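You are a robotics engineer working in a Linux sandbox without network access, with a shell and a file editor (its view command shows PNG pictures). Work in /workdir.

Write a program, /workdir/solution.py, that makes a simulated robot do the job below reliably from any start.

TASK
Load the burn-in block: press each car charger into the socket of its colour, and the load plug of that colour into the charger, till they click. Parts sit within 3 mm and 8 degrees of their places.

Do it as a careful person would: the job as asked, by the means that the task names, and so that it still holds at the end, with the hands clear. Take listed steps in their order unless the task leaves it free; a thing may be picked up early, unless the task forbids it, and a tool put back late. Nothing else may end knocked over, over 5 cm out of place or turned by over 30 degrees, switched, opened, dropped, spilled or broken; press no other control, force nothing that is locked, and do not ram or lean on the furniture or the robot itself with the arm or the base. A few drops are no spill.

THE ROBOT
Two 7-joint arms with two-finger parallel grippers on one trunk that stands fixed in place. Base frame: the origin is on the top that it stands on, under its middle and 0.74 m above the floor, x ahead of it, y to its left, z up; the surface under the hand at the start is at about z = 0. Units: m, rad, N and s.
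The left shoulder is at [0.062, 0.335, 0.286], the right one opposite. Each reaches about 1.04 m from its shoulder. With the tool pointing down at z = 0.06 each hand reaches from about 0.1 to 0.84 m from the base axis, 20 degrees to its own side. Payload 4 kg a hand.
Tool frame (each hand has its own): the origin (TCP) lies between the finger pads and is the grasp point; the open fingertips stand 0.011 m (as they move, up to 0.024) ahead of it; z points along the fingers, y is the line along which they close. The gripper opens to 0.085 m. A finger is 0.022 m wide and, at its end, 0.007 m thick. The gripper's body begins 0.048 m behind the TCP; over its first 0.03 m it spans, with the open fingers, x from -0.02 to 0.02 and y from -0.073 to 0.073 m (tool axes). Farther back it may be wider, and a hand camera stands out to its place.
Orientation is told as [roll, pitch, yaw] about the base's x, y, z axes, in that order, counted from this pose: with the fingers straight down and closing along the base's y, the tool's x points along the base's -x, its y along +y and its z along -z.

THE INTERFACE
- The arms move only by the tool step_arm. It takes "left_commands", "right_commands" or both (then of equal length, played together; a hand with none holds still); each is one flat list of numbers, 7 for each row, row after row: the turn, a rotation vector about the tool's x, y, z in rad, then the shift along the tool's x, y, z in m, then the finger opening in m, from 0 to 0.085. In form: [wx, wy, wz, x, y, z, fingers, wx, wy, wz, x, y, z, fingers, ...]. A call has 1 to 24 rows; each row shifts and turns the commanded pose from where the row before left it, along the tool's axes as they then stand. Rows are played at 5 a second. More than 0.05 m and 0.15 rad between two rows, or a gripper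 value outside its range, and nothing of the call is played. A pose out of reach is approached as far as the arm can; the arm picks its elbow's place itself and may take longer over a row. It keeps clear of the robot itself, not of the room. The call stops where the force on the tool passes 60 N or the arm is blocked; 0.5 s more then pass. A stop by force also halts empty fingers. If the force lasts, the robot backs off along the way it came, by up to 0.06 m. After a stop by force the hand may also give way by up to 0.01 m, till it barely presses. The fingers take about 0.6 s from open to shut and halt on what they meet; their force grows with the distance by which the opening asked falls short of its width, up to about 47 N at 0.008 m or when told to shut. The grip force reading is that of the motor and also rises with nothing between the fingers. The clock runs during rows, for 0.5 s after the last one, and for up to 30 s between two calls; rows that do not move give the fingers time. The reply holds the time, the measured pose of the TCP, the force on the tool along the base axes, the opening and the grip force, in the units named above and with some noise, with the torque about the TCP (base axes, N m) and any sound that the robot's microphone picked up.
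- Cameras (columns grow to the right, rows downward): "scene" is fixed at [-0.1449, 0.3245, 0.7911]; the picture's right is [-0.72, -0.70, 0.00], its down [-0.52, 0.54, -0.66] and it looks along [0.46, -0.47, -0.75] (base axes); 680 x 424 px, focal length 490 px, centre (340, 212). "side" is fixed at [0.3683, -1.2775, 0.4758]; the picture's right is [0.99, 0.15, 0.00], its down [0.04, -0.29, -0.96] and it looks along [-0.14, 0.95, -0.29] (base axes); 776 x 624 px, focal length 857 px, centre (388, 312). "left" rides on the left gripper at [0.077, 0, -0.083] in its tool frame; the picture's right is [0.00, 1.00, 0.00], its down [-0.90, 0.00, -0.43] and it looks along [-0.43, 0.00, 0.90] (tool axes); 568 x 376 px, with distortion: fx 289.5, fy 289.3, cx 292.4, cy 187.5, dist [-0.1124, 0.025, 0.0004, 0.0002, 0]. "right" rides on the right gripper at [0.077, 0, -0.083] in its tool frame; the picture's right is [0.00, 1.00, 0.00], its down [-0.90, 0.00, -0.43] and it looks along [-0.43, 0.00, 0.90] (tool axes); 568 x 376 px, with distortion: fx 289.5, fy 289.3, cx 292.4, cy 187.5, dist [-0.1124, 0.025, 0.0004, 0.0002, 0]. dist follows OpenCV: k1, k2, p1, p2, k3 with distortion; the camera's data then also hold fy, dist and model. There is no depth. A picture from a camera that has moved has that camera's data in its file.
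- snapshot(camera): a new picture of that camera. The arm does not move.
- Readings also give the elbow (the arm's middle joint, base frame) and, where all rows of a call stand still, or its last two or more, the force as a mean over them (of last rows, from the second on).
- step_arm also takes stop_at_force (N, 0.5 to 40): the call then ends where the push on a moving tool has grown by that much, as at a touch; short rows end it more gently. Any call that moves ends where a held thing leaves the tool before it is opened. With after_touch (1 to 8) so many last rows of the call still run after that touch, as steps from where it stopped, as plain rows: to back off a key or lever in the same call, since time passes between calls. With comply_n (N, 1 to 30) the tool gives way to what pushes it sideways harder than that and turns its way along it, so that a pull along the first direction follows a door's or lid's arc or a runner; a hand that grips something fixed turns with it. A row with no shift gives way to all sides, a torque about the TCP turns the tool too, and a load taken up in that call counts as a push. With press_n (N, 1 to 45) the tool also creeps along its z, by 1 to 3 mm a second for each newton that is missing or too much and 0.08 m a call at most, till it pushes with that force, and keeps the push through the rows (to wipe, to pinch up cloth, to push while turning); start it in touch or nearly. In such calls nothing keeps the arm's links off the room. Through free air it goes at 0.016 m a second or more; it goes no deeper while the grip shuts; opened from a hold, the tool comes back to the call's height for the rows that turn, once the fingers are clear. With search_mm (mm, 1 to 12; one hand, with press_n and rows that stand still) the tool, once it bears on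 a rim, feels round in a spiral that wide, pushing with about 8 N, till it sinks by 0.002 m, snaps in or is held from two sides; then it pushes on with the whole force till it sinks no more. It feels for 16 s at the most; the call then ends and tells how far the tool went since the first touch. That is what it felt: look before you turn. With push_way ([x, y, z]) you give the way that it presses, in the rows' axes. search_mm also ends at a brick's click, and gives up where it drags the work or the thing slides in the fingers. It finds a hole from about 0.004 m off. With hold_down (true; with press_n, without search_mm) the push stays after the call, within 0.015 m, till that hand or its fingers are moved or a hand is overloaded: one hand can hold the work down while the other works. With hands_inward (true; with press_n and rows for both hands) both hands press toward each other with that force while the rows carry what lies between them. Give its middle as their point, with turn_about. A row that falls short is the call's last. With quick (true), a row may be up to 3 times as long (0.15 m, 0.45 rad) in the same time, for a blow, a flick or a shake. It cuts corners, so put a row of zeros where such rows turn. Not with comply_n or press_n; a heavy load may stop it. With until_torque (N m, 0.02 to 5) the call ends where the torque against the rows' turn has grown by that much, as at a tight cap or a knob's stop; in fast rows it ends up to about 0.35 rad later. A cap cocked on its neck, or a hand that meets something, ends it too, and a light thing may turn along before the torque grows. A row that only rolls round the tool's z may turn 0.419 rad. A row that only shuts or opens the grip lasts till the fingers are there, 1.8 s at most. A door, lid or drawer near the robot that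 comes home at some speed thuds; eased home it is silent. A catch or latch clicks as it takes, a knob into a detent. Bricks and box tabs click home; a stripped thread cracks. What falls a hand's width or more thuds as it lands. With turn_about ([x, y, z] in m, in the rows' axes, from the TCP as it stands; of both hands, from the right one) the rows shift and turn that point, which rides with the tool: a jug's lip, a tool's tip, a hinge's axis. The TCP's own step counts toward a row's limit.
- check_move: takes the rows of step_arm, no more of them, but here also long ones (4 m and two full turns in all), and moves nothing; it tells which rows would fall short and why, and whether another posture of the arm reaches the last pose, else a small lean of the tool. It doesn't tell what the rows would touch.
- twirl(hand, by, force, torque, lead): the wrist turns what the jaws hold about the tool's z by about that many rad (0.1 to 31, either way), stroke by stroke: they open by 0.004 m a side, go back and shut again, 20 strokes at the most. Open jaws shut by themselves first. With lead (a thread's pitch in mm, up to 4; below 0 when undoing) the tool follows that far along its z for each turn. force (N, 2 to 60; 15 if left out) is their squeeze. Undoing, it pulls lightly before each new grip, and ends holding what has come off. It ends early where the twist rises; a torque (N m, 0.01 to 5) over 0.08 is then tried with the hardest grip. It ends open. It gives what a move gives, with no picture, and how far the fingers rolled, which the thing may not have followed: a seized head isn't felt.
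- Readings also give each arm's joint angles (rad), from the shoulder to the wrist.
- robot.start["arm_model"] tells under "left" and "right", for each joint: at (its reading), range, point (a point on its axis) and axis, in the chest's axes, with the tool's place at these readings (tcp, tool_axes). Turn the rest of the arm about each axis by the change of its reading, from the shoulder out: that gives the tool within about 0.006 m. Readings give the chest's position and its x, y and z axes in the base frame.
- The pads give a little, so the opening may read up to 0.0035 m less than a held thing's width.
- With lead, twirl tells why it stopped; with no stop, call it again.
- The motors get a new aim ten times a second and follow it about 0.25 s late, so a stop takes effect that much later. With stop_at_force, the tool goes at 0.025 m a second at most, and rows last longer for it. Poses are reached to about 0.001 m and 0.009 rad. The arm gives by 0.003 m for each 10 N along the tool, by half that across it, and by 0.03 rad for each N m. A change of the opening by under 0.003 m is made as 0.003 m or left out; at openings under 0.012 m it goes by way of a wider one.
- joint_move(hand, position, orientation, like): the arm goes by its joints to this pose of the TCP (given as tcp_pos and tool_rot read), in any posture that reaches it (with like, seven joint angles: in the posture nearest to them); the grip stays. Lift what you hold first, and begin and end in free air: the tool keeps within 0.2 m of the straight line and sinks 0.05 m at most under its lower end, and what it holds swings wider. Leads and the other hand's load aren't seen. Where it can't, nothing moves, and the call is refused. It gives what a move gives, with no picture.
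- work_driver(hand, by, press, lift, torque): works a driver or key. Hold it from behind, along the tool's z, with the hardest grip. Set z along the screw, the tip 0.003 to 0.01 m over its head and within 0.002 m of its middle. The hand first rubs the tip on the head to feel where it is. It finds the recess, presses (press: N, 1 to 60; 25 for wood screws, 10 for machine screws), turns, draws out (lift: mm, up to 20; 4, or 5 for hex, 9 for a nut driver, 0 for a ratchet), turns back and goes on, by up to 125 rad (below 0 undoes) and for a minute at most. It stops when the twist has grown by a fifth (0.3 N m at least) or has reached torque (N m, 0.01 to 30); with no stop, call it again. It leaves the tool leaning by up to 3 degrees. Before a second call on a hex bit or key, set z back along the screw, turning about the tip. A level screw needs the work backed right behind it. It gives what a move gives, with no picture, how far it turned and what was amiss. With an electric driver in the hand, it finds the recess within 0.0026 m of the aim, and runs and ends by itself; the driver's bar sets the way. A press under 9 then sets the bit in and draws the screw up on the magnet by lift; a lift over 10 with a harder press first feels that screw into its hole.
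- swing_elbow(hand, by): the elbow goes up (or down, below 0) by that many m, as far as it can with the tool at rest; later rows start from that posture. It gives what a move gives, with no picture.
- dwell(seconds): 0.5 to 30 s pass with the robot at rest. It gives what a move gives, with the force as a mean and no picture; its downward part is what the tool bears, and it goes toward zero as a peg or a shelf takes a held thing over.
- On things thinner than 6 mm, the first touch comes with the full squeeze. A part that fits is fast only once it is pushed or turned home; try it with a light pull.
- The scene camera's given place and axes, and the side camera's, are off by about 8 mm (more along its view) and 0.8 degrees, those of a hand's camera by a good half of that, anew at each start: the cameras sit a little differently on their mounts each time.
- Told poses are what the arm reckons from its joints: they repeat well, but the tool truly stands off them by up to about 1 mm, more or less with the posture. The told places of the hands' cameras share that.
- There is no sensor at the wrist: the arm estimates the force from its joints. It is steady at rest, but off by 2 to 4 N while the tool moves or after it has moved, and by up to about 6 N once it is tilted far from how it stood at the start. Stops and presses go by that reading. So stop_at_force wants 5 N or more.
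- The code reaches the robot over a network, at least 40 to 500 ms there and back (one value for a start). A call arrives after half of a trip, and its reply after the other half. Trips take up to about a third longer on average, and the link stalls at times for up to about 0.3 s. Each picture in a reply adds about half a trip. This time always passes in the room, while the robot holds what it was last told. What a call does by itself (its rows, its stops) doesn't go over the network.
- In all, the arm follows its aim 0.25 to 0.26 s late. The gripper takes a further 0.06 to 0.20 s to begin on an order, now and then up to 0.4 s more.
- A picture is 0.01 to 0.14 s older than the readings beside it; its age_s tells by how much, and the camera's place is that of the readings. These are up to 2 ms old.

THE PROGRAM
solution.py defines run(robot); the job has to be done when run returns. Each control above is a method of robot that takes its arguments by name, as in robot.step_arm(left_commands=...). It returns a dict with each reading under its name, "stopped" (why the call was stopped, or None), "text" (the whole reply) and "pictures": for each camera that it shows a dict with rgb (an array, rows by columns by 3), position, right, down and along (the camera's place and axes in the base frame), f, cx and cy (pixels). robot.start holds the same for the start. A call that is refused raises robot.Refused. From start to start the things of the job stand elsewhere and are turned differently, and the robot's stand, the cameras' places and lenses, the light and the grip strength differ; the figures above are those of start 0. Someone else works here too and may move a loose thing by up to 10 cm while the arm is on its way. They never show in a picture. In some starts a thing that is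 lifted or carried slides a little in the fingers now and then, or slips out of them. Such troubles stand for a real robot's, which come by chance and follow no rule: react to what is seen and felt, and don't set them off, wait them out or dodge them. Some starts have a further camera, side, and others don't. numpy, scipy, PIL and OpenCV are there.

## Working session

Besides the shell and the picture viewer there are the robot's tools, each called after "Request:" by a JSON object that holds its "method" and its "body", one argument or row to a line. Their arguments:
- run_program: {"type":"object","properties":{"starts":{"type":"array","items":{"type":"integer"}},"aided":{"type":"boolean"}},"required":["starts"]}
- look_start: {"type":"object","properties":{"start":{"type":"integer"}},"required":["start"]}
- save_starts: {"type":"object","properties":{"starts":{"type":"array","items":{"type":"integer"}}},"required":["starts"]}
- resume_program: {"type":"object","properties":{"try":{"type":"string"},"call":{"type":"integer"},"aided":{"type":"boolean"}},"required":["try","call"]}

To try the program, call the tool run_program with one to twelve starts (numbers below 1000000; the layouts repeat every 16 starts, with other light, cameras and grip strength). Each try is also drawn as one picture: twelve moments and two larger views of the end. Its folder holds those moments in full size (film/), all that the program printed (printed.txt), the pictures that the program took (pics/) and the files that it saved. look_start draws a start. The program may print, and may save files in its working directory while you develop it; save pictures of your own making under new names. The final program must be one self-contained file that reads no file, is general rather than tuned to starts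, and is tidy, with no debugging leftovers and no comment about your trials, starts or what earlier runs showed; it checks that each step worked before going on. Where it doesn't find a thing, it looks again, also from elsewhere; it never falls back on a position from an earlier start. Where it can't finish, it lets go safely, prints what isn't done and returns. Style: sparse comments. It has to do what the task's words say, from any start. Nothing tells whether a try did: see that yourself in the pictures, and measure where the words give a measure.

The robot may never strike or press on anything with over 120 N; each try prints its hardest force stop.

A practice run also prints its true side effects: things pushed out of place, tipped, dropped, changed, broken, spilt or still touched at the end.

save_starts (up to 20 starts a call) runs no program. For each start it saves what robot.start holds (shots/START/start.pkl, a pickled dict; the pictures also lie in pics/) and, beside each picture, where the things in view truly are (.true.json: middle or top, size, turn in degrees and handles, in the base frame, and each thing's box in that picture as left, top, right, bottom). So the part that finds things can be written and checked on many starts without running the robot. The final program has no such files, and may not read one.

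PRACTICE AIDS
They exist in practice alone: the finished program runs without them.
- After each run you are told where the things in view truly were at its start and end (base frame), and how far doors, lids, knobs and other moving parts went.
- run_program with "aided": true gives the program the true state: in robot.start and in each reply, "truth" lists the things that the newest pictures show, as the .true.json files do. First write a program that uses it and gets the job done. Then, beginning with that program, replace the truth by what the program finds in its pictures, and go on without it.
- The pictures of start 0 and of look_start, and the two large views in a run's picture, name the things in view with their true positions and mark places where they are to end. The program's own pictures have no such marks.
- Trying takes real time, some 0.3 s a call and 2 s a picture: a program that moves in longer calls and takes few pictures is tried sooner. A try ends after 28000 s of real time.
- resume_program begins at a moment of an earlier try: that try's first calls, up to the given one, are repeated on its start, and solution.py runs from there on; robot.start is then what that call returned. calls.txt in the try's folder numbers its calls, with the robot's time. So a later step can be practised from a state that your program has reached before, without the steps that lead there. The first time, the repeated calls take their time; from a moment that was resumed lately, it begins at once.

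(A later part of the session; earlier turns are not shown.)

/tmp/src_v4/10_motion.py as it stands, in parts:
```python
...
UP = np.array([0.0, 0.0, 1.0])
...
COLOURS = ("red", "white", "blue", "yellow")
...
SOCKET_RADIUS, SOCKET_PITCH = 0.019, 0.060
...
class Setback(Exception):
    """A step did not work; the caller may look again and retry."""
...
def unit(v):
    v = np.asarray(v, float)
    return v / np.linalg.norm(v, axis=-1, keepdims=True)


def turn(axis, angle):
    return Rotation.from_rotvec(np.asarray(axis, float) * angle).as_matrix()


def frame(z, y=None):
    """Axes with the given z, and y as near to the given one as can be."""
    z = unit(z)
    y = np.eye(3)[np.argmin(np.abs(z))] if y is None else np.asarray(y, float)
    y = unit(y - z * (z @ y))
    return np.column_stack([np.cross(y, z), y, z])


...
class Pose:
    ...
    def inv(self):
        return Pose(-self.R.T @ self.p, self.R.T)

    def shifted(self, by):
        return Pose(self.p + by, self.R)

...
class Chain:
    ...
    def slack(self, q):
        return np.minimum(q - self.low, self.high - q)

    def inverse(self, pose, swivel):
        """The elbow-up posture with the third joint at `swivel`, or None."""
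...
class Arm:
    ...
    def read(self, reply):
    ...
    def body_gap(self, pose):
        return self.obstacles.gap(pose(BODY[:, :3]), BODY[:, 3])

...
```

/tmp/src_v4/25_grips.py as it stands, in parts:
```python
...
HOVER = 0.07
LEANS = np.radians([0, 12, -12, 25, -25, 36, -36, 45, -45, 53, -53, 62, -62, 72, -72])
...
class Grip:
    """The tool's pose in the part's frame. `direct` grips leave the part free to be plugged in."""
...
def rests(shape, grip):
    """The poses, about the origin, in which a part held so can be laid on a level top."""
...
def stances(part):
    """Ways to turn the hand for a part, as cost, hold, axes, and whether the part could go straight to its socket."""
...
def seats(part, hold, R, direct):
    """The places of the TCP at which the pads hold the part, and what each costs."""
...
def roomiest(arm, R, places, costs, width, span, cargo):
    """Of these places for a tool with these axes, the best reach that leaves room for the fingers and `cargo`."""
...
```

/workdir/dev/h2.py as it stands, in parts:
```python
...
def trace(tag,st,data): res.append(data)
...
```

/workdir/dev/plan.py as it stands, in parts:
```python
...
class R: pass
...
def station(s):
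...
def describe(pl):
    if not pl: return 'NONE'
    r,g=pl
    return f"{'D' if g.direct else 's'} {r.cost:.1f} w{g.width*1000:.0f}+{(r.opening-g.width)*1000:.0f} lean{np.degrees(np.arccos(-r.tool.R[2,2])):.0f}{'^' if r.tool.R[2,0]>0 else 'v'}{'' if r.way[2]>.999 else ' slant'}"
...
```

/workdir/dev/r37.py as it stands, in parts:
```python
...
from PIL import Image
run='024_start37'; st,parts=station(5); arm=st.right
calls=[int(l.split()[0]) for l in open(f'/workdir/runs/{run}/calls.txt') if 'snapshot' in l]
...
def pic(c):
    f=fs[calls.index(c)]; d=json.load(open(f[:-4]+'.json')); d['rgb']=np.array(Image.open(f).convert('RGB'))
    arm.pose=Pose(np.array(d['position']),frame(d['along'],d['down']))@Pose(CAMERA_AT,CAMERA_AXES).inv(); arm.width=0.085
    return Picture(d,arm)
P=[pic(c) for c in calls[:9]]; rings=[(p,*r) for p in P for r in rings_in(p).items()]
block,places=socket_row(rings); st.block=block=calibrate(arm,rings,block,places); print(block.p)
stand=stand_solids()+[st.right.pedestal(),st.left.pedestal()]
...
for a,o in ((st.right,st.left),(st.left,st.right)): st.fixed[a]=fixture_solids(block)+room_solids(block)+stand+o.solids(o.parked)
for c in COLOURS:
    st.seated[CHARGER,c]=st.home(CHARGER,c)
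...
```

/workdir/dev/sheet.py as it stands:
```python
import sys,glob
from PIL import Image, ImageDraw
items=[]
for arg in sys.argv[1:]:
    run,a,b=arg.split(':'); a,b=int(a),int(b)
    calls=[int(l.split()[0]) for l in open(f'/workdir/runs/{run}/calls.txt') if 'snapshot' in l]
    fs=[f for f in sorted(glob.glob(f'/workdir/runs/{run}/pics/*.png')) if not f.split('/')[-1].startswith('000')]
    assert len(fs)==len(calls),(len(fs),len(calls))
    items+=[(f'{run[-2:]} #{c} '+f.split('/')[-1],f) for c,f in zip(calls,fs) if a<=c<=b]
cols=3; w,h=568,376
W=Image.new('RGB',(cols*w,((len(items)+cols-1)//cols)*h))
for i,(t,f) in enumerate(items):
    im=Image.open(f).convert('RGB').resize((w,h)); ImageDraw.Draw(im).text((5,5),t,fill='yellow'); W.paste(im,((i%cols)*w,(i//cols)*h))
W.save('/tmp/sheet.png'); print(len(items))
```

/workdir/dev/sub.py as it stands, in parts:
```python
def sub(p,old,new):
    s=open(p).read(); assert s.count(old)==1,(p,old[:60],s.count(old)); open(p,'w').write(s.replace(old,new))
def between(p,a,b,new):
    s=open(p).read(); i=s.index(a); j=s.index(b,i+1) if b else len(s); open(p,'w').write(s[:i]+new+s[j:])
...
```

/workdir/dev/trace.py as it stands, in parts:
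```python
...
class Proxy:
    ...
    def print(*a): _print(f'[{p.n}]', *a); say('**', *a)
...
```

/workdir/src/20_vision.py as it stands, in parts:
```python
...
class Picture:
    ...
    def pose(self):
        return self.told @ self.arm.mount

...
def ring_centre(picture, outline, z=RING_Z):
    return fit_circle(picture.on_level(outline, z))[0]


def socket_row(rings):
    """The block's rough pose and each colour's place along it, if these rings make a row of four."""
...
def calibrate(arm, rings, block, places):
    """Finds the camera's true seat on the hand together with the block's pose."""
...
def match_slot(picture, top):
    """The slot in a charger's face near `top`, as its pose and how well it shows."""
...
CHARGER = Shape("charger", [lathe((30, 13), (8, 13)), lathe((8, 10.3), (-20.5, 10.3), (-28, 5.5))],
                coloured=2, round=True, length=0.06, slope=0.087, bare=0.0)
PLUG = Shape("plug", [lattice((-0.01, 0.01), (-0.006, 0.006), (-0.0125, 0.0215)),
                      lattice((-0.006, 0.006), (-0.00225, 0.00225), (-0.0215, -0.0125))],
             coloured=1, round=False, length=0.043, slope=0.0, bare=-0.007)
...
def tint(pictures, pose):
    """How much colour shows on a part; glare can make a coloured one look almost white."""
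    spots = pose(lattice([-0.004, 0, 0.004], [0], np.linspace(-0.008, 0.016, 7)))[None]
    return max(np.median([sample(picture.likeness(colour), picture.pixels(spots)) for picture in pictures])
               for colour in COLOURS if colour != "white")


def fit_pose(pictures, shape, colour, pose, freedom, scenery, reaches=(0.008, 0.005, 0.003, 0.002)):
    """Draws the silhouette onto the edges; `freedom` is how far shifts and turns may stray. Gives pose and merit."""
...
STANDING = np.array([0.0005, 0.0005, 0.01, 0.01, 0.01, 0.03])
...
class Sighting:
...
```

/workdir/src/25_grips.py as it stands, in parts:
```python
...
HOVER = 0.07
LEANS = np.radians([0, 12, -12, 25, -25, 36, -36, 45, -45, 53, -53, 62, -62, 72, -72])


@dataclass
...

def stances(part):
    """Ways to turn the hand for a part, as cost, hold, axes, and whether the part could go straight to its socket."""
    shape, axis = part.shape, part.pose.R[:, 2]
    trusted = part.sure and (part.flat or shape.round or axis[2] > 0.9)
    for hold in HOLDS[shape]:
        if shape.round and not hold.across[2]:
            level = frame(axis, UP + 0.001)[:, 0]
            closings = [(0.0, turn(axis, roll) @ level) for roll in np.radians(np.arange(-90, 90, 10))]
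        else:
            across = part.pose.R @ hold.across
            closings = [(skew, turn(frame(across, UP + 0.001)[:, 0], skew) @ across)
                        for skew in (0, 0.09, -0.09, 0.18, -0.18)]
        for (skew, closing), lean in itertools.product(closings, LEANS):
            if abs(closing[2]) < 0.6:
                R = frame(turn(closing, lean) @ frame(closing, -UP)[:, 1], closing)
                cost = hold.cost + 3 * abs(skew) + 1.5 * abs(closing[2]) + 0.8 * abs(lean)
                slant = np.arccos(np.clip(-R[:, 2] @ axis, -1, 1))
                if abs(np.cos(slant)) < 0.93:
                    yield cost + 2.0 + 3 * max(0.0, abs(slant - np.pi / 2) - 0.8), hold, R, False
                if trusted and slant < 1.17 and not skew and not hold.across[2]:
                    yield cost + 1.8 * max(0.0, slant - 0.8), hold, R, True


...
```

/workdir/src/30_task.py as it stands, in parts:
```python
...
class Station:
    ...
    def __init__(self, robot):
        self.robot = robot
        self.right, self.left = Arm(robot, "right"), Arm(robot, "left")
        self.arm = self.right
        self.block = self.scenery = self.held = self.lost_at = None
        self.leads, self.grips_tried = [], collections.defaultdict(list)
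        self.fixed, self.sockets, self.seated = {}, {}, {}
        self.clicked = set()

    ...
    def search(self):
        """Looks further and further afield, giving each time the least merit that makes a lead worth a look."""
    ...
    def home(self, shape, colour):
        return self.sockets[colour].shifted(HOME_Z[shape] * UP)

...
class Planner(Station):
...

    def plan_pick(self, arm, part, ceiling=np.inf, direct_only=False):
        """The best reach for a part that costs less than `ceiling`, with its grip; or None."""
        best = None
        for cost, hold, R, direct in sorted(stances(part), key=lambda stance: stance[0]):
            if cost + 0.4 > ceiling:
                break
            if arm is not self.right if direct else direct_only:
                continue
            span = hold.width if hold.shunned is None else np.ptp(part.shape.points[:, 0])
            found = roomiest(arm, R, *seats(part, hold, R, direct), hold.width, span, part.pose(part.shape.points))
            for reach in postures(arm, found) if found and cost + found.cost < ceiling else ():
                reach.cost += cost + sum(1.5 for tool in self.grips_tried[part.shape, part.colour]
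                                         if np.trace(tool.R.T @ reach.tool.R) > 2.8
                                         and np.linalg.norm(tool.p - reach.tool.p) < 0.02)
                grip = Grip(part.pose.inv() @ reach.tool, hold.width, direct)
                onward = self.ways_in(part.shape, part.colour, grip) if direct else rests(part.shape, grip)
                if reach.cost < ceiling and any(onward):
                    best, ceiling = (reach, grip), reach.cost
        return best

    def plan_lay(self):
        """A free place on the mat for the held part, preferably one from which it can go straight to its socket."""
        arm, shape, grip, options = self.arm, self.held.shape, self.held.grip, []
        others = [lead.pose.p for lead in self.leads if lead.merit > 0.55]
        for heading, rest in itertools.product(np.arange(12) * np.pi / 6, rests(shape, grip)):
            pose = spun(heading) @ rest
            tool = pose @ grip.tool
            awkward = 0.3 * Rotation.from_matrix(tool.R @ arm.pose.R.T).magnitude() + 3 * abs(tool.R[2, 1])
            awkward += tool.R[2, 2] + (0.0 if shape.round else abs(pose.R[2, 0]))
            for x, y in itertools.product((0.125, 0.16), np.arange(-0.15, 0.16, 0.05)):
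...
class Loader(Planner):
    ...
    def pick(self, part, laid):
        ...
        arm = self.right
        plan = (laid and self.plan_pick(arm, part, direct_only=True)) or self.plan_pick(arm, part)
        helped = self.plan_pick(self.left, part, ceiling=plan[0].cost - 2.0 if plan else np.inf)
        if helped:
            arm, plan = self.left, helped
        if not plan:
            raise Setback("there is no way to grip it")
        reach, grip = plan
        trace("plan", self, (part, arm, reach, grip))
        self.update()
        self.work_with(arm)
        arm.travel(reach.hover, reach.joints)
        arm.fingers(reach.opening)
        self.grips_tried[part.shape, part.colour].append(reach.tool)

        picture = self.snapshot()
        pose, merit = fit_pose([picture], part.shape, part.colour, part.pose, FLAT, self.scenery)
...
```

```bash
cd /workdir && cat >> dev/r37.py <<'E'
    if seq[0]==375:
        for cost,hold,Rm,direct in sorted(stances(part),key=lambda s:s[0]):
            if direct or cost>3.3: continue
            found=roomiest(arm,Rm,*seats(part,hold,Rm,direct),hold.width,hold.width,part.pose(PLUG.points))
            msg=f'{cost:.2f} w{hold.width} z{np.round(Rm[:,2],2)} '
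            if not found: print(msg,'no room'); continue
            for side in (1,-1):
                tool=Pose(found.tool.p,found.tool.R*[side,side,1])
                room=min(arm.body_gap(tool.shifted(s*found.way)) for s in (0,HOVER/2,HOVER))
                qs=[[arm.chain.inverse(p,sw) for p in (tool.shifted(HOVER*found.way),tool)] for sw in (0,.45,-.45,.9,-.9)]
                d=[np.linalg.norm(p.p-0.3095*p.R[:,2]-arm.chain.shoulder) for p in (tool.shifted(HOVER*found.way),tool)]
                why=['-' if any(q is None for q in pair) else ('ok' if all(map(arm.suits,pair)) else f'{min((arm.chain.slack(q)-arm.SLACK).min() for q in pair):.2f}j{np.argmin(np.min([arm.chain.slack(q)-arm.SLACK for q in pair],0))}/{min(map(arm.link_gap,pair))*1000:.0f}') for pair in qs]
                msg+=f' | c{found.cost:.1f} room{room*1000:.0f} d{np.round(d,3)} {why} rest{any(True for _ in rests(PLUG,Grip(part.pose.inv()@tool,hold.width,False)))}'
            print(msg)
        print(arm.chain.low,arm.chain.high)
E
OMP_NUM_THREADS=1 python dev/r37.py | cut -c1-260 | sed -n '5,50p'
```

```text
NONE
2.04 w0.02 z[-0.   -0.03 -1.  ]  | c0.2 room26 d[0.212 0.177] ['-', '-', '-', '-', '-'] restTrue | c0.2 room26 d[0.212 0.177] ['-', '-', '-', '-', '-'] restTrue
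2.21 w0.02 z[ 0.21 -0.03 -0.98]  | c0.1 room20 d[0.167 0.125] ['-', '-', '-', '-', '-'] restTrue | c0.1 room3 d[0.167 0.125] ['-', '-', '-', '-', '-'] restTrue
2.31 w0.02 z[-0.21 -0.02 -0.98]  | c0.1 room-2 d[0.244 0.22 ] ['-', '-', '-', '-', '-'] restFalse | c0.1 room18 d[0.244 0.22 ] ['-', '-', '-', '-', '-'] restTrue
2.36 w0.02 z[ 0.    0.06 -1.  ]  | c0.2 room28 d[0.226 0.194] ['-', '-', '-', '-', '-'] restTrue | c0.2 room37 d[0.226 0.194] ['-', '-', '-', '-', '-'] restTrue
2.39 w0.02 z[ 0.42 -0.04 -0.91]  | c0.0 room-3 d[0.135 0.097] ['-', '-', '-', '-', '-'] restTrue | c0.0 room-5 d[0.135 0.097] ['-', '-', '-', '-', '-'] restTrue
2.45 w0.02 z[-0.   -0.12 -0.99]  | c0.2 room17 d[0.186 0.15 ] ['-', '-', '-', '-', '-'] restTrue | c0.2 room8 d[0.186 0.15 ] ['-', '-', '-', '-', '-'] restTrue
2.53 w0.02 z[ 0.21  0.06 -0.98]  | c0.1 room43 d[0.184 0.147] ['-', '-', '-', '-', '-'] restTrue | c0.1 room15 d[0.184 0.147] ['-', '-', '-', '-', '-'] restTrue
2.54 w0.02 z[ 0.59 -0.04 -0.81]  | c0.0 room0 d[0.128 0.11 ] ['-', '-', '-', '-', '-'] restTrue | c0.0 room-3 d[0.128 0.11 ] ['-', '-', '-', '-', '-'] restTrue
2.61 w0.02 z[ 0.2  -0.12 -0.97]  | c0.1 room0 d[0.153 0.106] ['-', '-', '-', '-', '-'] restTrue | c0.1 room-8 d[0.153 0.106] ['-', '-', '-', '-', '-'] restTrue
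2.62 w0.02 z[-0.21  0.07 -0.98]  | c0.1 room0 d[0.257 0.234] ['-', '-', '-', '-', '-'] restFalse | c0.1 room21 d[0.257 0.234] ['-', '-', '-', '-', '-'] restTrue
2.67 w0.02 z[ 0.71 -0.04 -0.71]  | c0.0 room1 d[0.139 0.14 ] ['-', '-', '-', '-', '-'] restTrue | c0.0 room1 d[0.139 0.14 ] ['-', '-', '-', '-', '-'] restTrue
2.71 w0.02 z[-0.21 -0.11 -0.97]  | c0.2 room-2 d[0.233 0.208] ['-', '-', '-', '-', '-'] restFalse | c0.2 room19 d[0.233 0.208] ['-', '-', '-', '-', '-'] restTrue
2.71 w0.02 z[ 0.42  0.05 -0.9 ]  | c0.0 room22 d[0.154 0.123] ['-', '-', '-', '-', '-'] restTrue | c0.0 room6 d[0.154 0.123] ['-', '-', '-', '-', '-'] restTrue
2.77 w0.02 z[ 0.    0.15 -0.99]  | c0.3 room31 d[0.244 0.215] ['-', '-', '-', '-', '-'] restTrue | c0.3 room45 d[0.244 0.215] ['-', '-', '-', '-', '-'] restTrue
2.78 w0.02 z[ 0.8  -0.04 -0.6 ]  | c0.0 room2 d[0.159 0.174] ['-', '-', '-', '-', '-'] restTrue | c0.0 room-3 d[0.159 0.174] ['-', '-', '-', '-', '-'] restTrue
2.80 w0.02 z[ 0.42 -0.12 -0.9 ]  | c0.1 room-28 d[0.116 0.071] ['-', '-', '-', '-', '-'] restTrue | c0.1 room-28 d[0.116 0.071] ['-', '-', '-', '-', '-'] restTrue
2.85 w0.02 z[-0.01 -0.21 -0.98]  | c0.2 room17 d[0.175 0.139] ['-', '-', '-', '-', '-'] restTrue | c0.2 room-1 d[0.175 0.139] ['-', '-', '-', '-', '-'] restTrue
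2.87 w0.02 z[ 0.59  0.03 -0.81]  | c0.0 room16 d[0.146 0.131] ['-', '-', '-', '-', '-'] restTrue | c0.0 room6 d[0.146 0.131] ['-', '-', '-', '-', '-'] restTrue
2.91 w0.02 z[ 0.88 -0.04 -0.47]  | c0.4 room0 d[0.177 0.203] ['-', '-', '-', '-', '-'] restTrue | c0.4 room-14 d[0.177 0.203] ['-', '-', '-', '-', '-'] restTrue
2.94 w0.02 z[ 0.21  0.14 -0.97]  | c0.1 room49 d[0.205 0.173] ['-', '-', '-', '-', '-'] restTrue | c0.1 room30 d[0.205 0.173] ['-', '-', '-', '-', '-'] restTrue
2.95 w0.02 z[ 0.59 -0.11 -0.8 ]  | c0.0 room-17 d[0.111 0.092] ['-', '-', '-', '-', '-'] restTrue | c0.0 room-17 d[0.111 0.092] ['-', '-', '-', '-', '-'] restTrue
2.99 w0.02 z[ 0.71  0.03 -0.71]  | c0.0 room14 d[0.153 0.155] ['-', '-', '-', '-', '-'] restTrue | c0.0 room8 d[0.153 0.155] ['-', '-', '-', '-', '-'] restTrue
3.00 w0.02 z[-0.2   0.15 -0.97]  | c0.1 room3 d[0.27  0.249] ['-0.01j3/35', '-0.02j3/34', '-0.00j3/34', '-', 'ok'] restFalse | c0.1 room23 d[0.27  0.249] ['-0.01j3/35', '-0.02j3/34', '-', '-', '-'] restTrue
3.02 w0.02 z[ 0.2  -0.21 -0.96]  | c0.2 room-13 d[0.144 0.093] ['-', '-', '-', '-', '-'] restTrue | c0.2 room-16 d[0.144 0.093] ['-', '-', '-', '-', '-'] restTrue
3.05 w0.02 z[ 0.95 -0.03 -0.31]  | c0.3 room-5 d[0.212 0.25 ] ['-', '-', '-', '-', '-'] restTrue | c0.3 room-39 d[0.212 0.25 ] ['-', '-', '-', '-', '-'] restTrue
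3.07 w0.02 z[ 0.7 -0.1 -0.7]  | c0.0 room-11 d[0.126 0.128] ['-', '-', '-', '-', '-'] restTrue | c0.0 room-11 d[0.126 0.128] ['-', '-', '-', '-', '-'] restTrue
3.08 w0.02 z[-0.21 -0.2  -0.96]  | c0.2 room-2 d[0.225 0.2  ] ['-', '-', '-', '-', '-'] restFalse | c0.2 room20 d[0.225 0.2  ] ['-', '-', '-', '-', '-'] restTrue
3.10 w0.02 z[ 0.8   0.02 -0.6 ]  | c0.0 room11 d[0.17  0.185] ['-', '-', '-', '-', '-'] restTrue | c0.0 room-3 d[0.17  0.185] ['-', '-', '-', '-', '-'] restTrue
3.12 w0.02 z[ 0.43  0.13 -0.9 ]  | c0.1 room42 d[0.175 0.149] ['-', '-', '-', '-', '-'] restTrue | c0.1 room18 d[0.175 0.149] ['-', '-', '-', '-', '-'] restTrue
3.17 w0.02 z[-0.42 -0.01 -0.91]  | c0.1 room-10 d[0.298 0.283] ['ok', 'ok', 'ok', 'ok', 'ok'] restFalse | c0.1 room-3 d[0.298 0.283] ['-', 'ok', '-0.19j6/33', 'ok', 'ok'] restTrue
3.19 w0.02 z[ 0.8  -0.09 -0.6 ]  | c0.0 room-7 d[0.148 0.165] ['-', '-', '-', '-', '-'] restTrue | c0.0 room-7 d[0.148 0.165] ['-', '-', '-', '-', '-'] restTrue
3.20 w0.02 z[ 0.42 -0.2  -0.89]  | c0.2 room-54 d[0.103 0.047] ['-', '-', '-', '-', '-'] restTrue | c0.2 room-54 d[0.103 0.047] ['-', '-', '-', '-', '-'] restTrue
3.23 w0.02 z[ 0.88  0.01 -0.47]  | c0.1 room10 d[0.192 0.218] ['-', '-', '-', '-', '-'] restTrue | c0.1 room-20 d[0.192 0.218] ['-', '-', '-', '-', '-'] restTrue
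3.27 w0.02 z[ 0.59  0.11 -0.8 ]  | c0.1 room30 d[0.165 0.154] ['-', '-', '-', '-', '-'] restTrue | c0.1 room15 d[0.165 0.154] ['-', '-', '-', '-', '-'] restTrue
[-3.05433 -2.19911 -3.05433  0.03491 -3.05433 -2.04204 -3.05433] [3.05433 2.19911 3.05433 2.53073 3.05433 2.04204 3.05433]
[('yellow', 'plug', array([ 196., -435.,   17.]), np.float64(0.93)), ('white', 'plug', array([ 251., -283.,   66.]), np.float64(0.55)), ('white', 'plug', array([ 240., -553.,   33.]), np.float64(0.47)), ('white', 'plug', array([ 280., -446.,   66.]), np.float6
[ 0.19649446 -0.43484887  0.01688468] [  0.74122543  54.5605636  -35.4292873 ] 0.9311293455920501 False True gap -0.0006470617075124106
s 7.9 w43+7 lean50^
```

```bash
cd /workdir && python - <<'E'
exec(open('/workdir/dev/sub.py').read())
sub(G,'''LEANS = np.radians([0, 12, -12, 25, -25, 36, -36, 45, -45, 53, -53, 62, -62, 72, -72])
''','''LEANS = np.radians([0, 12, -12, 25, -25, 36, -36, 45, -45, 53, -53, 62, -62, 72, -72])
FINE_LEANS = np.radians(np.arange(-58, 59, 2.5))
''')
sub(G,'def stances(part):','def stances(part, leans):')
sub(G,'itertools.product(closings, LEANS)','itertools.product(closings, leans)')
sub(T,'def plan_pick(self, arm, part, ceiling=np.inf, direct_only=False):','def plan_pick(self, arm, part, ceiling=np.inf, direct_only=False, leans=LEANS):')
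sub(T,'sorted(stances(part), key','sorted(stances(part, leans), key')
sub(T,'''    def plan_lay(self):
''','''    def choose_pick(self, part, laid):
        """The arm, reach and grip for a part. In tight spots the left arm and finer leans are weighed too."""
        arm = self.right
        plan = (laid and self.plan_pick(arm, part, direct_only=True)) or self.plan_pick(arm, part)
        for other, leans, gain in ((self.left, LEANS, 2.0), (self.right, FINE_LEANS, 0.5), (self.left, FINE_LEANS, 2.0)):
            if not plan or leans is LEANS or plan[0].cost > 4.5:
                better = self.plan_pick(other, part, plan[0].cost - gain if plan else np.inf, leans=leans)
                arm, plan = (other, better) if better else (arm, plan)
        if not plan:
            raise Setback("there is no way to grip it")
        return arm, *plan

    def plan_lay(self):
''')
between(T,'''        arm = self.right
        plan = (laid and self.plan_pick(arm, part, direct_only=True)) or self.plan_pick(arm, part)
        helped''','''        trace("plan", self''','''        arm, reach, grip = self.choose_pick(part, laid)
''')
E
grep -n -A8 "def pick" src/30_task.py; cat dev/sub.py
```

```text
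395:    def pick(self, part, laid):
396-        self.update(without=part)
397-        arm, reach, grip = self.choose_pick(part, laid)
398-        trace("plan", self, (part, arm, reach, grip))
399-        self.update()
400-        self.work_with(arm)
401-        arm.travel(reach.hover, reach.joints)
402-        arm.fingers(reach.opening)
403-        self.grips_tried[part.shape, part.colour].append(reach.tool)
def sub(p,old,new):
    s=open(p).read(); assert s.count(old)==1,(p,old[:60],s.count(old)); open(p,'w').write(s.replace(old,new))
def between(p,a,b,new):
    s=open(p).read(); i=s.index(a); j=s.index(b,i+1) if b else len(s); open(p,'w').write(s[:i]+new+s[j:])
M='/workdir/src/10_motion.py'; V='/workdir/src/20_vision.py'; G='/workdir/src/25_grips.py'; T='/workdir/src/30_task.py'
```

```bash
cd /workdir && python - <<'E'
exec(open('/workdir/dev/sub.py').read())
between(T,'    def choose_pick(self, part, laid):','    def plan_lay(self):','''    def choose_pick(self, part, laid):
        """The arm, reach and grip for a part. The left arm only helps out; in tight spots finer leans are tried."""
        plan = laid and self.plan_pick(self.right, part, direct_only=True)
        if plan:
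            return self.right, *plan
        best, ceiling = None, np.inf
        for leans in (LEANS, FINE_LEANS):
            for arm, handicap in ((self.right, 0.0), (self.left, 2.0)):
                plan = self.plan_pick(arm, part, ceiling - handicap, leans=leans)
                if plan:
                    best, ceiling = (arm, *plan), plan[0].cost + handicap
            if ceiling < 5.2:
                break
        if not best:
            raise Setback("there is no way to grip it")
        return best

''')
s=open('/workdir/dev/r37.py').read()
s=s[:s.index("    if seq[0]==375:")]
s+='''    if seq[0]==375:
        rng=np.random.default_rng(int(sys.argv[1]))
        for k in range(7):
            p2=Sighting(PLUG,'yellow',Pose(part.pose.p+rng.normal(0,0.001,3)*(k>0),turn(rng.normal(0,0.04,3)*(k>0),1.0)@part.pose.R),1.0,False,True)
            t0=time.time()
            try: a,r,g=st.choose_pick(p2,False); txt=a.name+' '+describe((r,g))+f' room {min(a.body_gap(r.tool.shifted(s*r.way)) for s in (0,HOVER/2,HOVER))*1000:.0f}'
            except Setback as e: txt=str(e)
            print('coarse',describe(st.plan_pick(st.right,p2)),'| now',txt,f'{time.time()-t0:.0f}s',flush=True)
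        break
'''
open('/workdir/dev/r37.py','w').write(s)
E
export OMP_NUM_THREADS=1; (python dev/r37.py 0 > /tmp/m1.txt 2>&1 & python dev/r37.py 1 > /tmp/m2.txt 2>&1; wait); tail -n 7 /tmp/m1.txt /tmp/m2.txt | cut -c1-200
```

```text
==> /tmp/m1.txt <==
coarse NONE | now right s 3.3 w20+16 lean16^ room 22 44s
coarse NONE | now right s 3.5 w20+16 lean17^ room 14 47s
coarse NONE | now right s 3.4 w20+16 lean17^ room 15 50s
coarse s 3.7 w20+16 lean17^ | now right s 3.7 w20+16 lean17^ room 27 11s
coarse NONE | now right s 3.5 w20+16 lean17^ room 16 48s
coarse NONE | now right s 3.4 w20+16 lean19^ room 11 41s
coarse s 3.8 w20+11 lean17^ | now right s 3.8 w20+11 lean17^ room 25 10s

==> /tmp/m2.txt <==
coarse NONE | now right s 3.3 w20+16 lean16^ room 22 43s
coarse s 7.9 w43+7 lean50^ | now right s 3.3 w20+16 lean16^ room 22 41s
coarse s 3.3 w20+16 lean16^ | now right s 3.3 w20+16 lean16^ room 25 8s
coarse s 5.6 w43+16 lean42^ | now right s 3.5 w20+16 lean18^ room 11 45s
coarse NONE | now right s 3.5 w20+16 lean18^ room 10 46s
coarse s 3.5 w20+16 lean18^ | now right s 3.5 w20+16 lean18^ room 28 9s
coarse NONE | now right s 3.4 w20+16 lean16^ room 23 42s
```

```bash
cd /workdir && python dev/sheet.py 024_start40:294:341
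```

```text
9
```

View /tmp/sheet.png

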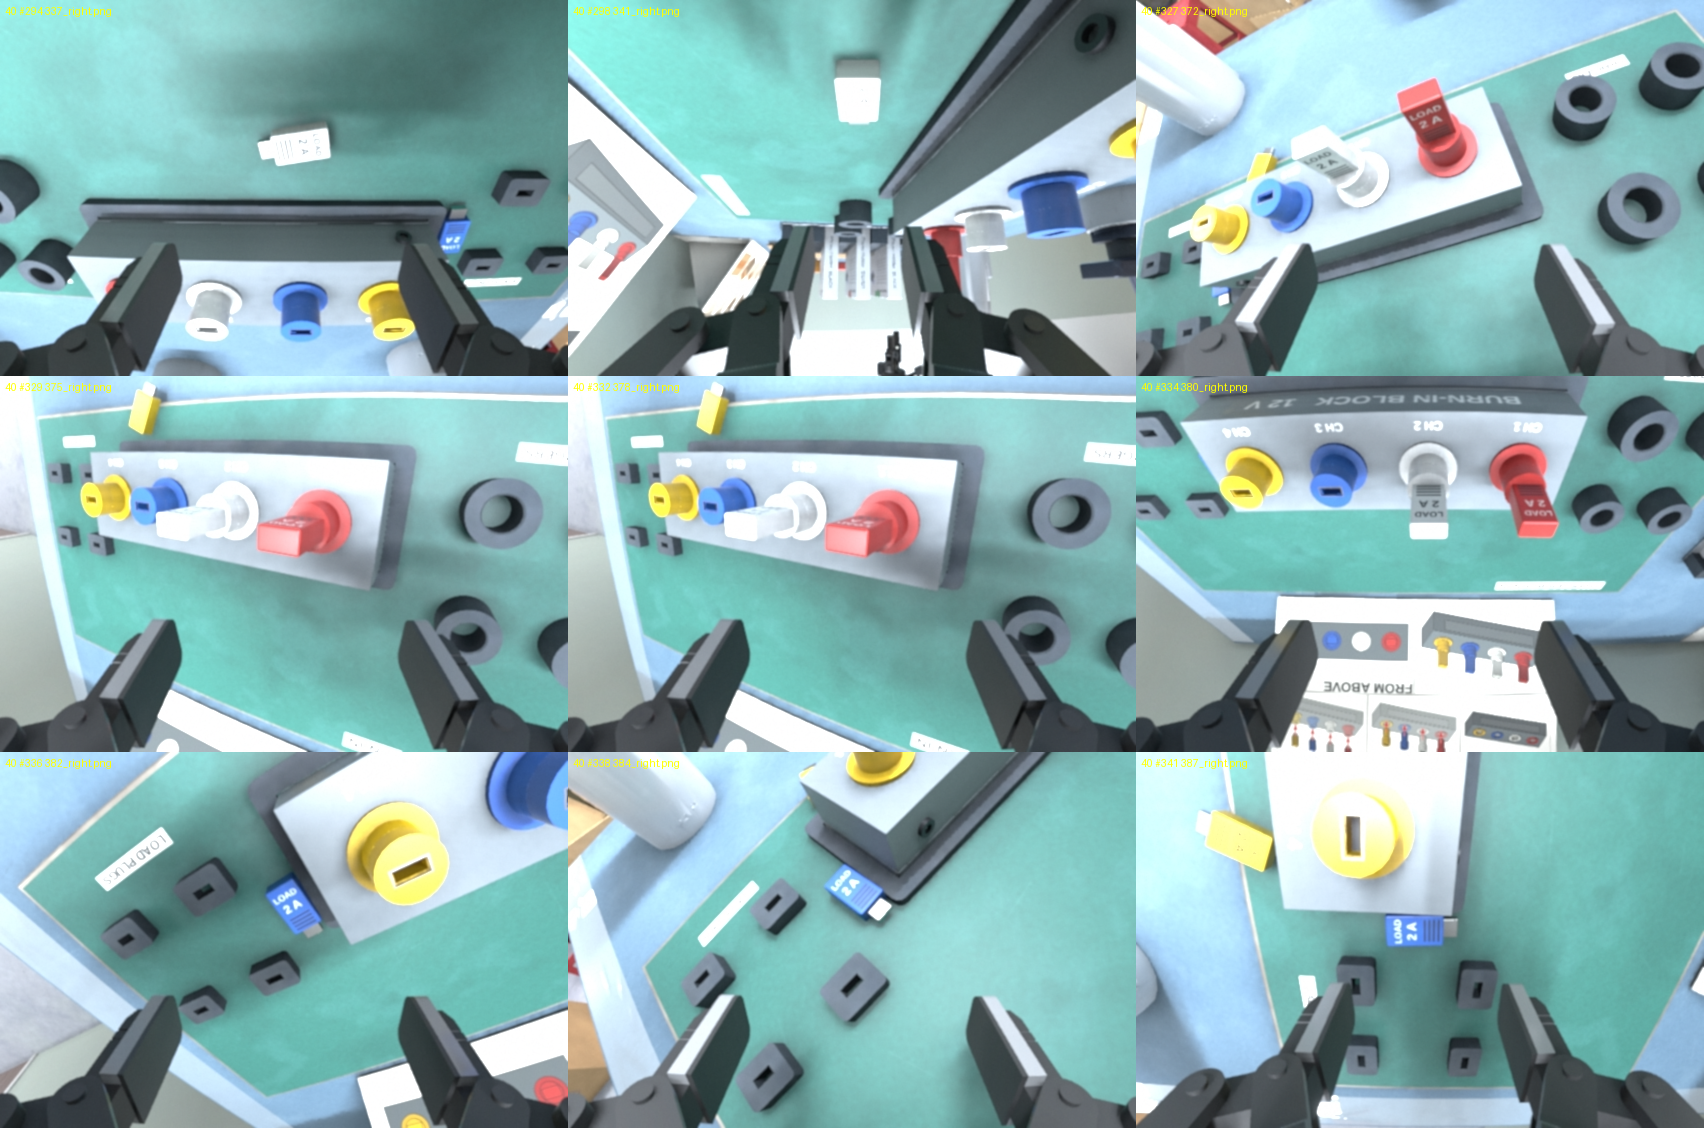

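```bash
cd /workdir; python - <<'E'
import re,glob,numpy as np
rows=[]
for f in sorted(glob.glob('/workdir/runs/02[0-3]_*/trace.txt')):
    for l in open(f):
        m=re.search(r'\] plug m([\d.]+) \(([-\d.]+),([-\d.]+),([-\d.]+)\) slot ([\d.]+)',l)
        if m: rows.append([float(x) for x in m.groups()])
r=np.array(rows); print(len(r))
print('bare hist',np.histogram(r[:,4],np.arange(0.2,1.01,0.05)))
print(r[(r[:,4]>0.62)|(r[:,0]<0.45)][:,[0,3,4]].T)
E
cat > dev/r40.py <<'E'
exec(open('/workdir/dev/r37.py').read().split("for c in COLOURS:")[0].replace('024_start37','024_start40').replace('station(5)','station(8)'))
for cs in ((327,329),(332,334)):
    ps=[]; colour='white'; home=st.home(PLUG,colour)
    for c in cs:
        ps.append(pic(c))
        pose,merit=max((fit_pose(ps,PLUG,colour,home.shifted(z*UP),STANDING,st.scenery) for z in (0,0.006)),key=lambda f:f[1])
        print(c,round(merit,2),np.round((pose.p-home.p)*1000,1),'bare',round(match_slot(ps[-1],st.home(CHARGER,colour)((0,0,0.03)))[1],2),'tint',tint(ps,pose), 'blue bare',round(match_slot(ps[-1],st.home(CHARGER,'blue')((0,0,0.03)))[1],2))
E
OMP_NUM_THREADS=1 python dev/r40.py
```

```text
175
bare hist (array([ 0,  0,  0,  1,  2,  7, 24, 16, 21, 27, 16,  6,  1,  8, 28, 18]), array([0.2 , 0.25, 0.3 , 0.35, 0.4 , 0.45, 0.5 , 0.55, 0.6 , 0.65, 0.7 ,
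       0.75, 0.8 , 0.85, 0.9 , 0.95, 1.  ]))
[[  0.68   0.17   0.15   0.65   0.74   0.7    0.95   0.75   0.71   0.72
    0.74   0.18   0.14   0.85   0.71   0.74   0.92   0.76   0.07   0.06
    0.69   0.71   0.73   0.72   0.04   0.06   0.12   0.1    0.78   0.74
    0.07   0.06   0.07   0.06   0.07   0.05   0.75   0.09   0.07   0.71
    0.72   0.11   0.06   0.69   0.87   0.74   0.73   0.71   0.91   0.71
    0.76   0.65   0.75   0.74   0.09   0.08   0.06   0.07   0.09   0.05
    0.03   0.07   0.68   0.05   0.05   0.75   0.11   0.1    0.12   0.12
    0.12   0.12   0.12   0.12   0.12   0.12   0.12   0.12   0.12   0.12
    0.72   0.03   0.12   0.69   0.07   0.05   0.09   0.2    0.75   0.28
    0.33   0.     0.21   0.11   0.07   0.08   0.04   0.08   0.06   0.68
    0.64   0.09   0.08   0.73   0.18   0.16   0.08   0.17   0.7    0.87
    0.13   0.13   0.7    0.83]
 [ -1.2   -7.2   -7.7   -2.3   -1.5   -1.3    0.4   -0.7    1.1   -0.3
   -1.2    1.3    6.6   -0.4   -0.9   -0.4   -1.7   -1.1    9.7    9.7
   -0.6   -0.9   -1.4   -1.9   10.6    0.3    1.8    9.3   -0.8    0.1
   14.7   11.6    7.2    5.7    7.1    8.5    0.3   12.7   -5.1   -0.8
   -0.5   -4.     9.5   -1.6   -2.2   -0.4   -0.2   -0.1    0.5   -0.7
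   -1.2   -0.7   -1.1   -1.    -3.7   -7.    -0.4    1.6    1.2   12.1
    9.6   -4.3   -0.2   -0.8    0.1   -1.2   -7.9   -8.   -20.2  -19.8
  -20.3  -19.8  -20.7  -20.   -19.9  -19.4  -20.1  -19.8  -20.3  -20.4
   -1.3   10.2   -6.    -0.4    0.9    0.7    1.5  -25.2   -1.1   -0.6
   -3.     0.    -3.7   -0.2    0.1   -2.1    3.8    1.4    7.    -0.4
   -0.7    1.5    2.4   -0.2   -8.5   -8.7    1.6  -26.3   -0.8   -0.1
   -6.4   -6.5   -0.7   -0.5 ]
 [  0.65   0.96   0.91   0.72   0.69   0.71   0.7    0.68   0.65   0.66
    0.68   0.92   0.87   0.66   0.66   0.64   0.68   0.67   0.97   0.94
    0.67   0.66   0.7    0.68   0.96   0.93   0.94   0.93   0.65   0.64
    0.97   0.95   0.95   0.93   0.94   0.94   0.7    0.97   0.94   0.69
    0.64   0.96   0.98   0.7    0.75   0.64   0.63   0.67   0.65   0.65
    0.69   0.71   0.68   0.64   0.91   0.94   0.86   0.91   0.92   0.94
    0.92   0.95   0.71   0.88   0.92   0.64   0.67   0.82   0.71   0.75
    0.71   0.75   0.71   0.75   0.71   0.74   0.71   0.76   0.73   0.76
    0.66   0.92   0.96   0.63   0.92   0.97   0.92   0.96   0.69   0.91
    0.88   0.9    0.87   0.88   0.86   0.91   0.94   0.96   0.97   0.66
    0.72   0.95   0.96   0.64   0.88   0.92   0.95   0.92   0.67   0.63
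    0.9    0.94   0.66   0.68]]Traceback (most recent call last):
  File "/workdir/dev/r40.py", line 1, in <module>
    exec(open('/workdir/dev/r37.py').read().split("for c in COLOURS:")[0].replace('024_start37','024_start40').replace('station(5)','station(8)'))
    ~~~~^^^^^^^^^^^^^^^^^^^^^^^^^^^^^^^^^^^^^^^^^^^^^^^^^^^^^^^^^^^^^^^^^^^^^^^^^^^^^^^^^^^^^^^^^^^^^^^^^^^^^^^^^^^^^^^^^^^^^^^^^^^^^^^^^^^^^^^^^^
  File "<string>", line 12, in <module>
TypeError: cannot unpack non-iterable NoneType object
```

```bash
cd /workdir && python - <<'E'
s=open('/workdir/dev/r37.py').read()
s=s.replace("block,places=socket_row(rings);","block,places=next(filter(None,(socket_row([r for r in rings if r[0] in P[:k]]) for k in range(1,10))));")
open('/workdir/dev/r37.py','w').write(s)
E
OMP_NUM_THREADS=1 python dev/r40.py; head -30 runs/024_start40/calls.txt | tr '\n' ';'; python dev/sheet.py 024_start40:1:22
```

```text
1 1.2 s step_arm;2 2.3 s step_arm;3 10.3 s joint_move;4 18.1 s joint_move;5 27.4 s joint_move;6 27.8 s snapshot;7 30.9 s joint_move;8 31.5 s snapshot;9 36.0 s joint_move;10 36.5 s snapshot;11 40.6 s joint_move;12 41.1 s snapshot;13 44.2 s joint_move;14 44.6 s snapshot;15 47.6 s joint_move;16 48.0 s snapshot;17 53.7 s joint_move;18 54.2 s snapshot;19 57.9 s joint_move;20 58.3 s snapshot;21 75.4 s joint_move;22 75.8 s snapshot;23 78.6 s joint_move;24 79.0 s snapshot;25 89.0 s joint_move;26 89.4 s snapshot;27 96.7 s joint_move;28 98.6 s step_arm;29 99.0 s snapshot;30 102.0 s step_arm;9Traceback (most recent call last):
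  File "/workdir/dev/r40.py", line 1, in <module>
    exec(open('/workdir/dev/r37.py').read().split("for c in COLOURS:")[0].replace('024_start37','024_start40').replace('station(5)','station(8)'))
    ~~~~^^^^^^^^^^^^^^^^^^^^^^^^^^^^^^^^^^^^^^^^^^^^^^^^^^^^^^^^^^^^^^^^^^^^^^^^^^^^^^^^^^^^^^^^^^^^^^^^^^^^^^^^^^^^^^^^^^^^^^^^^^^^^^^^^^^^^^^^^^
  File "<string>", line 12, in <module>
StopIteration
```

View /tmp/sheet.png

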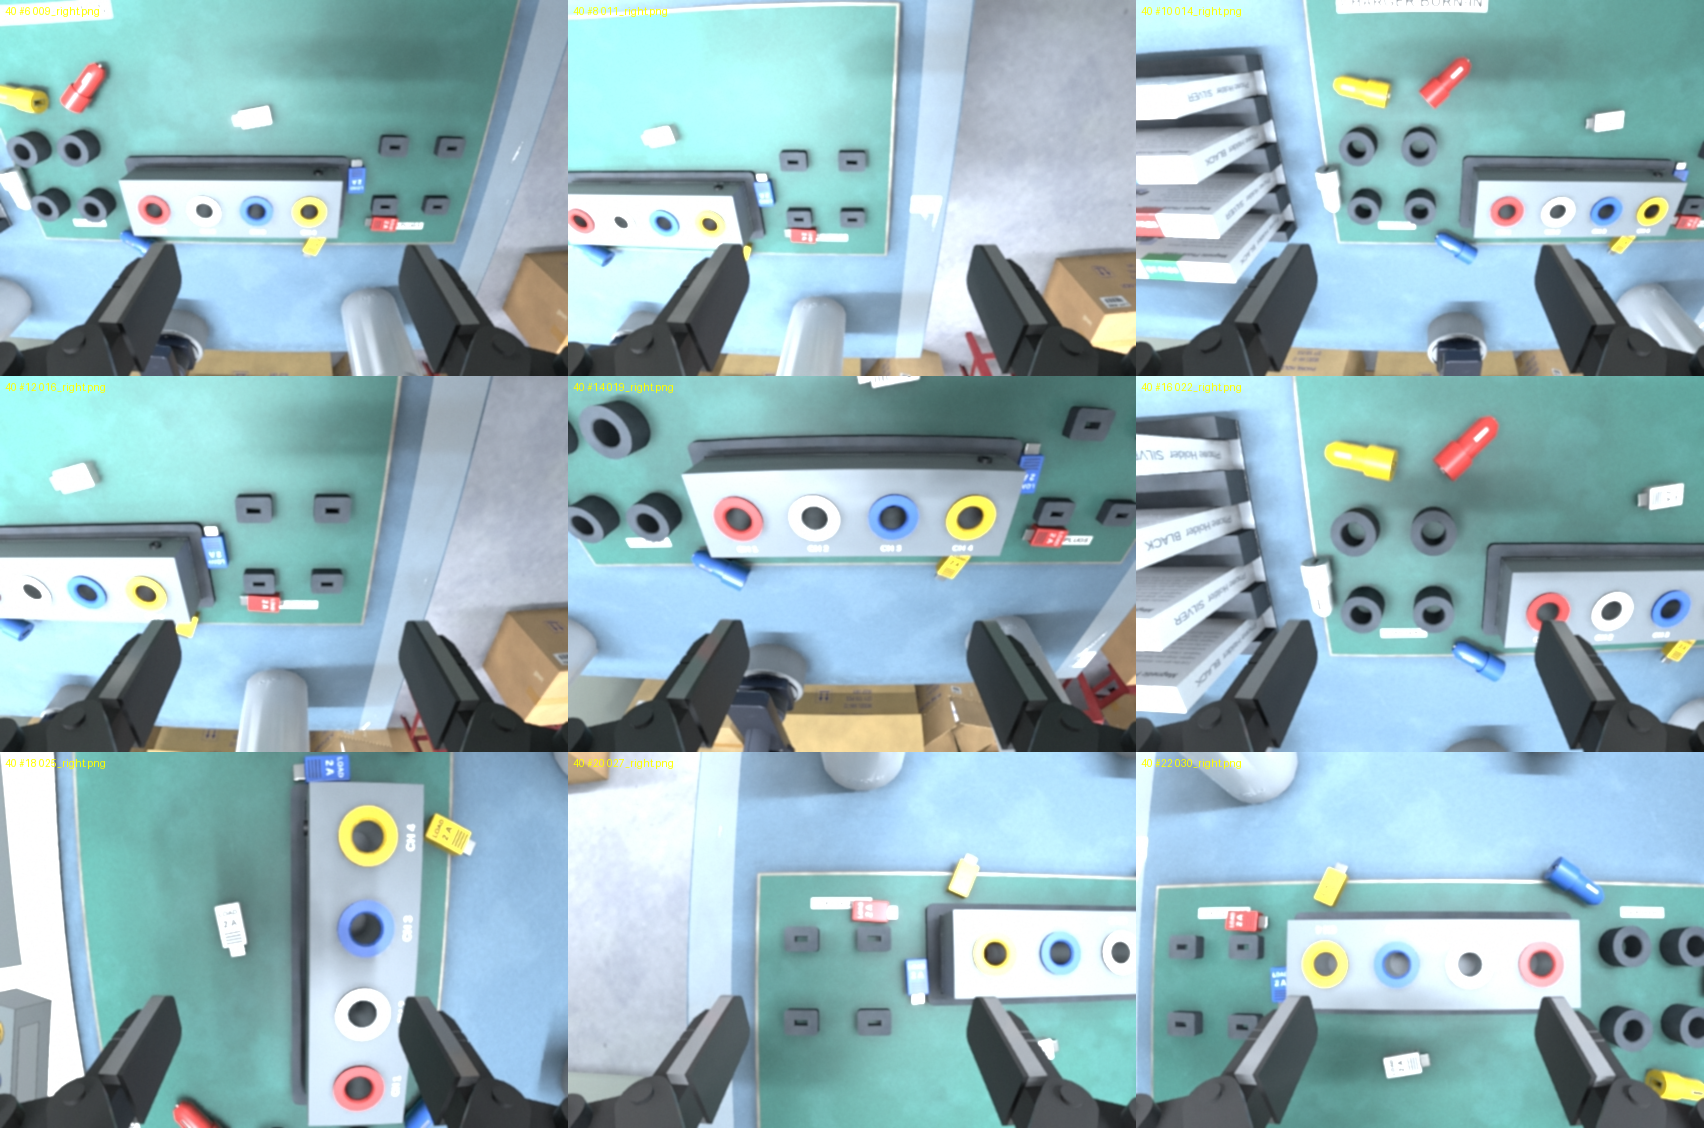

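```bash
cd /workdir && python - <<'E'
exec(open('/workdir/dev/sub.py').read())
between(V,'def socket_row(rings):','def calibrate(','''def socket_row(rings):
    """The block's rough pose and each colour's place along it, if three of these rings span a row of four."""
    centres = {colour: ring_centre(picture, outline) for picture, colour, outline in rings}
    places = SOCKET_PITCH * (np.arange(4) - 1.5)
    for order in itertools.permutations(COLOURS):
        first, last = centres.get(order[0]), centres.get(order[-1])
        if first is not None and last is not None and first[1] < last[1]:
            middle, way = (first + last) / 2, unit(last - first)
            if sum(np.linalg.norm(centres[colour] - middle - y * way) < 0.012
                   for colour, y in zip(order, places) if colour in centres) >= 3 and \\
                    abs(np.linalg.norm(last - first) - 3 * SOCKET_PITCH) < 0.02:
                return Pose(np.append(middle, 0.0), frame(UP, np.append(way, 0.0))), dict(zip(order, places))
    return None


''')
between(V,'def socket_row(rings):','def calibrate(','''def socket_row(rings):
    """The block's rough pose and each colour's place along it, if three of these rings span a row of four."""
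    centres = {colour: ring_centre(picture, outline) for picture, colour, outline in rings}
    places = SOCKET_PITCH * (np.arange(4) - 1.5)
    for three in itertools.combinations(centres, 3):
        points = np.array(sorted((centres[colour] for colour in three), key=lambda point: point[1]))
        middle, way = (points[0] + points[-1]) / 2, unit(points[-1] - points[0])
        for order in itertools.permutations(COLOURS):
            place = dict(zip(order, places))
            if all(np.linalg.norm(centres[colour] - middle - place[colour] * way) < 0.012 for colour in three):
                return Pose(np.append(middle, 0.0), frame(UP, np.append(way, 0.0))), place
    return None


''')
E
OMP_NUM_THREADS=1 python dev/r40.py
```

```text
[ 2.84926299e-01 -1.29221529e-01 -2.07877489e-06]
327 0.08 [ 0.1 -0.  -3.3] bare 0.71 tint 0.04026445 blue bare 0.92
329 0.15 [ 0.  -0.1 -0.2] bare 0.59 tint 0.0010928838 blue bare 0.95
332 0.26 [-0.  0.  0.] bare 0.64 tint 0.07200326 blue bare 0.95
334 0.5 [0.  0.9 2.1] bare 0.71 tint 0.12362786 blue bare 0.95
```

Request:
{"method": "save_starts", "body": {
  "starts": [43,44,45,46,47,48,49,50,51,52,53,54,55,56,57,58,59,60,61,62]
}}

```text
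shots/43: start.pkl, pics/000_scene.true.json, pics/000_right.true.json, pics/000_left.true.json, pics/000_side.true.json
shots/44: start.pkl, pics/000_scene.true.json, pics/000_right.true.json, pics/000_left.true.json, pics/000_side.true.json
shots/45: start.pkl, pics/000_scene.true.json, pics/000_right.true.json, pics/000_left.true.json, pics/000_side.true.json
shots/46: start.pkl, pics/000_scene.true.json, pics/000_right.true.json, pics/000_left.true.json, pics/000_side.true.json
shots/47: start.pkl, pics/000_scene.true.json, pics/000_right.true.json, pics/000_left.true.json, pics/000_side.true.json
shots/48: start.pkl, pics/000_scene.true.json, pics/000_right.true.json, pics/000_left.true.json, pics/000_side.true.json
shots/49: start.pkl, pics/000_scene.true.json, pics/000_right.true.json, pics/000_left.true.json, pics/000_side.true.json
shots/50: start.pkl, pics/000_scene.true.json, pics/000_right.true.json, pics/000_left.true.json, pics/000_side.true.json
shots/51: start.pkl, pics/000_scene.true.json, pics/000_right.true.json, pics/000_left.true.json, pics/000_side.true.json
shots/52: start.pkl, pics/000_scene.true.json, pics/000_right.true.json, pics/000_left.true.json, pics/000_side.true.json
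shots/53: start.pkl, pics/000_scene.true.json, pics/000_right.true.json, pics/000_left.true.json, pics/000_side.true.json
shots/54: start.pkl, pics/000_scene.true.json, pics/000_right.true.json, pics/000_left.true.json, pics/000_side.true.json
shots/55: start.pkl, pics/000_scene.true.json, pics/000_right.true.json, pics/000_left.true.json, pics/000_side.true.json
shots/56: start.pkl, pics/000_scene.true.json, pics/000_right.true.json, pics/000_left.true.json, pics/000_side.true.json
shots/57: start.pkl, pics/000_scene.true.json, pics/000_right.true.json, pics/000_left.true.json, pics/000_side.true.json
shots/58: start.pkl, pics/000_scene.true.json, pics/000_right.true.json, pics/000_left.true.json, pics/000_side.true.json
shots/59: start.pkl, pics/000_scene.true.json, pics/000_right.true.json, pics/000_left.true.json, pics/000_side.true.json
shots/60: start.pkl, pics/000_scene.true.json, pics/000_right.true.json, pics/000_left.true.json, pics/000_side.true.json
shots/61: start.pkl, pics/000_scene.true.json, pics/000_right.true.json, pics/000_left.true.json, pics/000_side.true.json
shots/62: start.pkl, pics/000_scene.true.json, pics/000_right.true.json, pics/000_left.true.json, pics/000_side.true.json
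```

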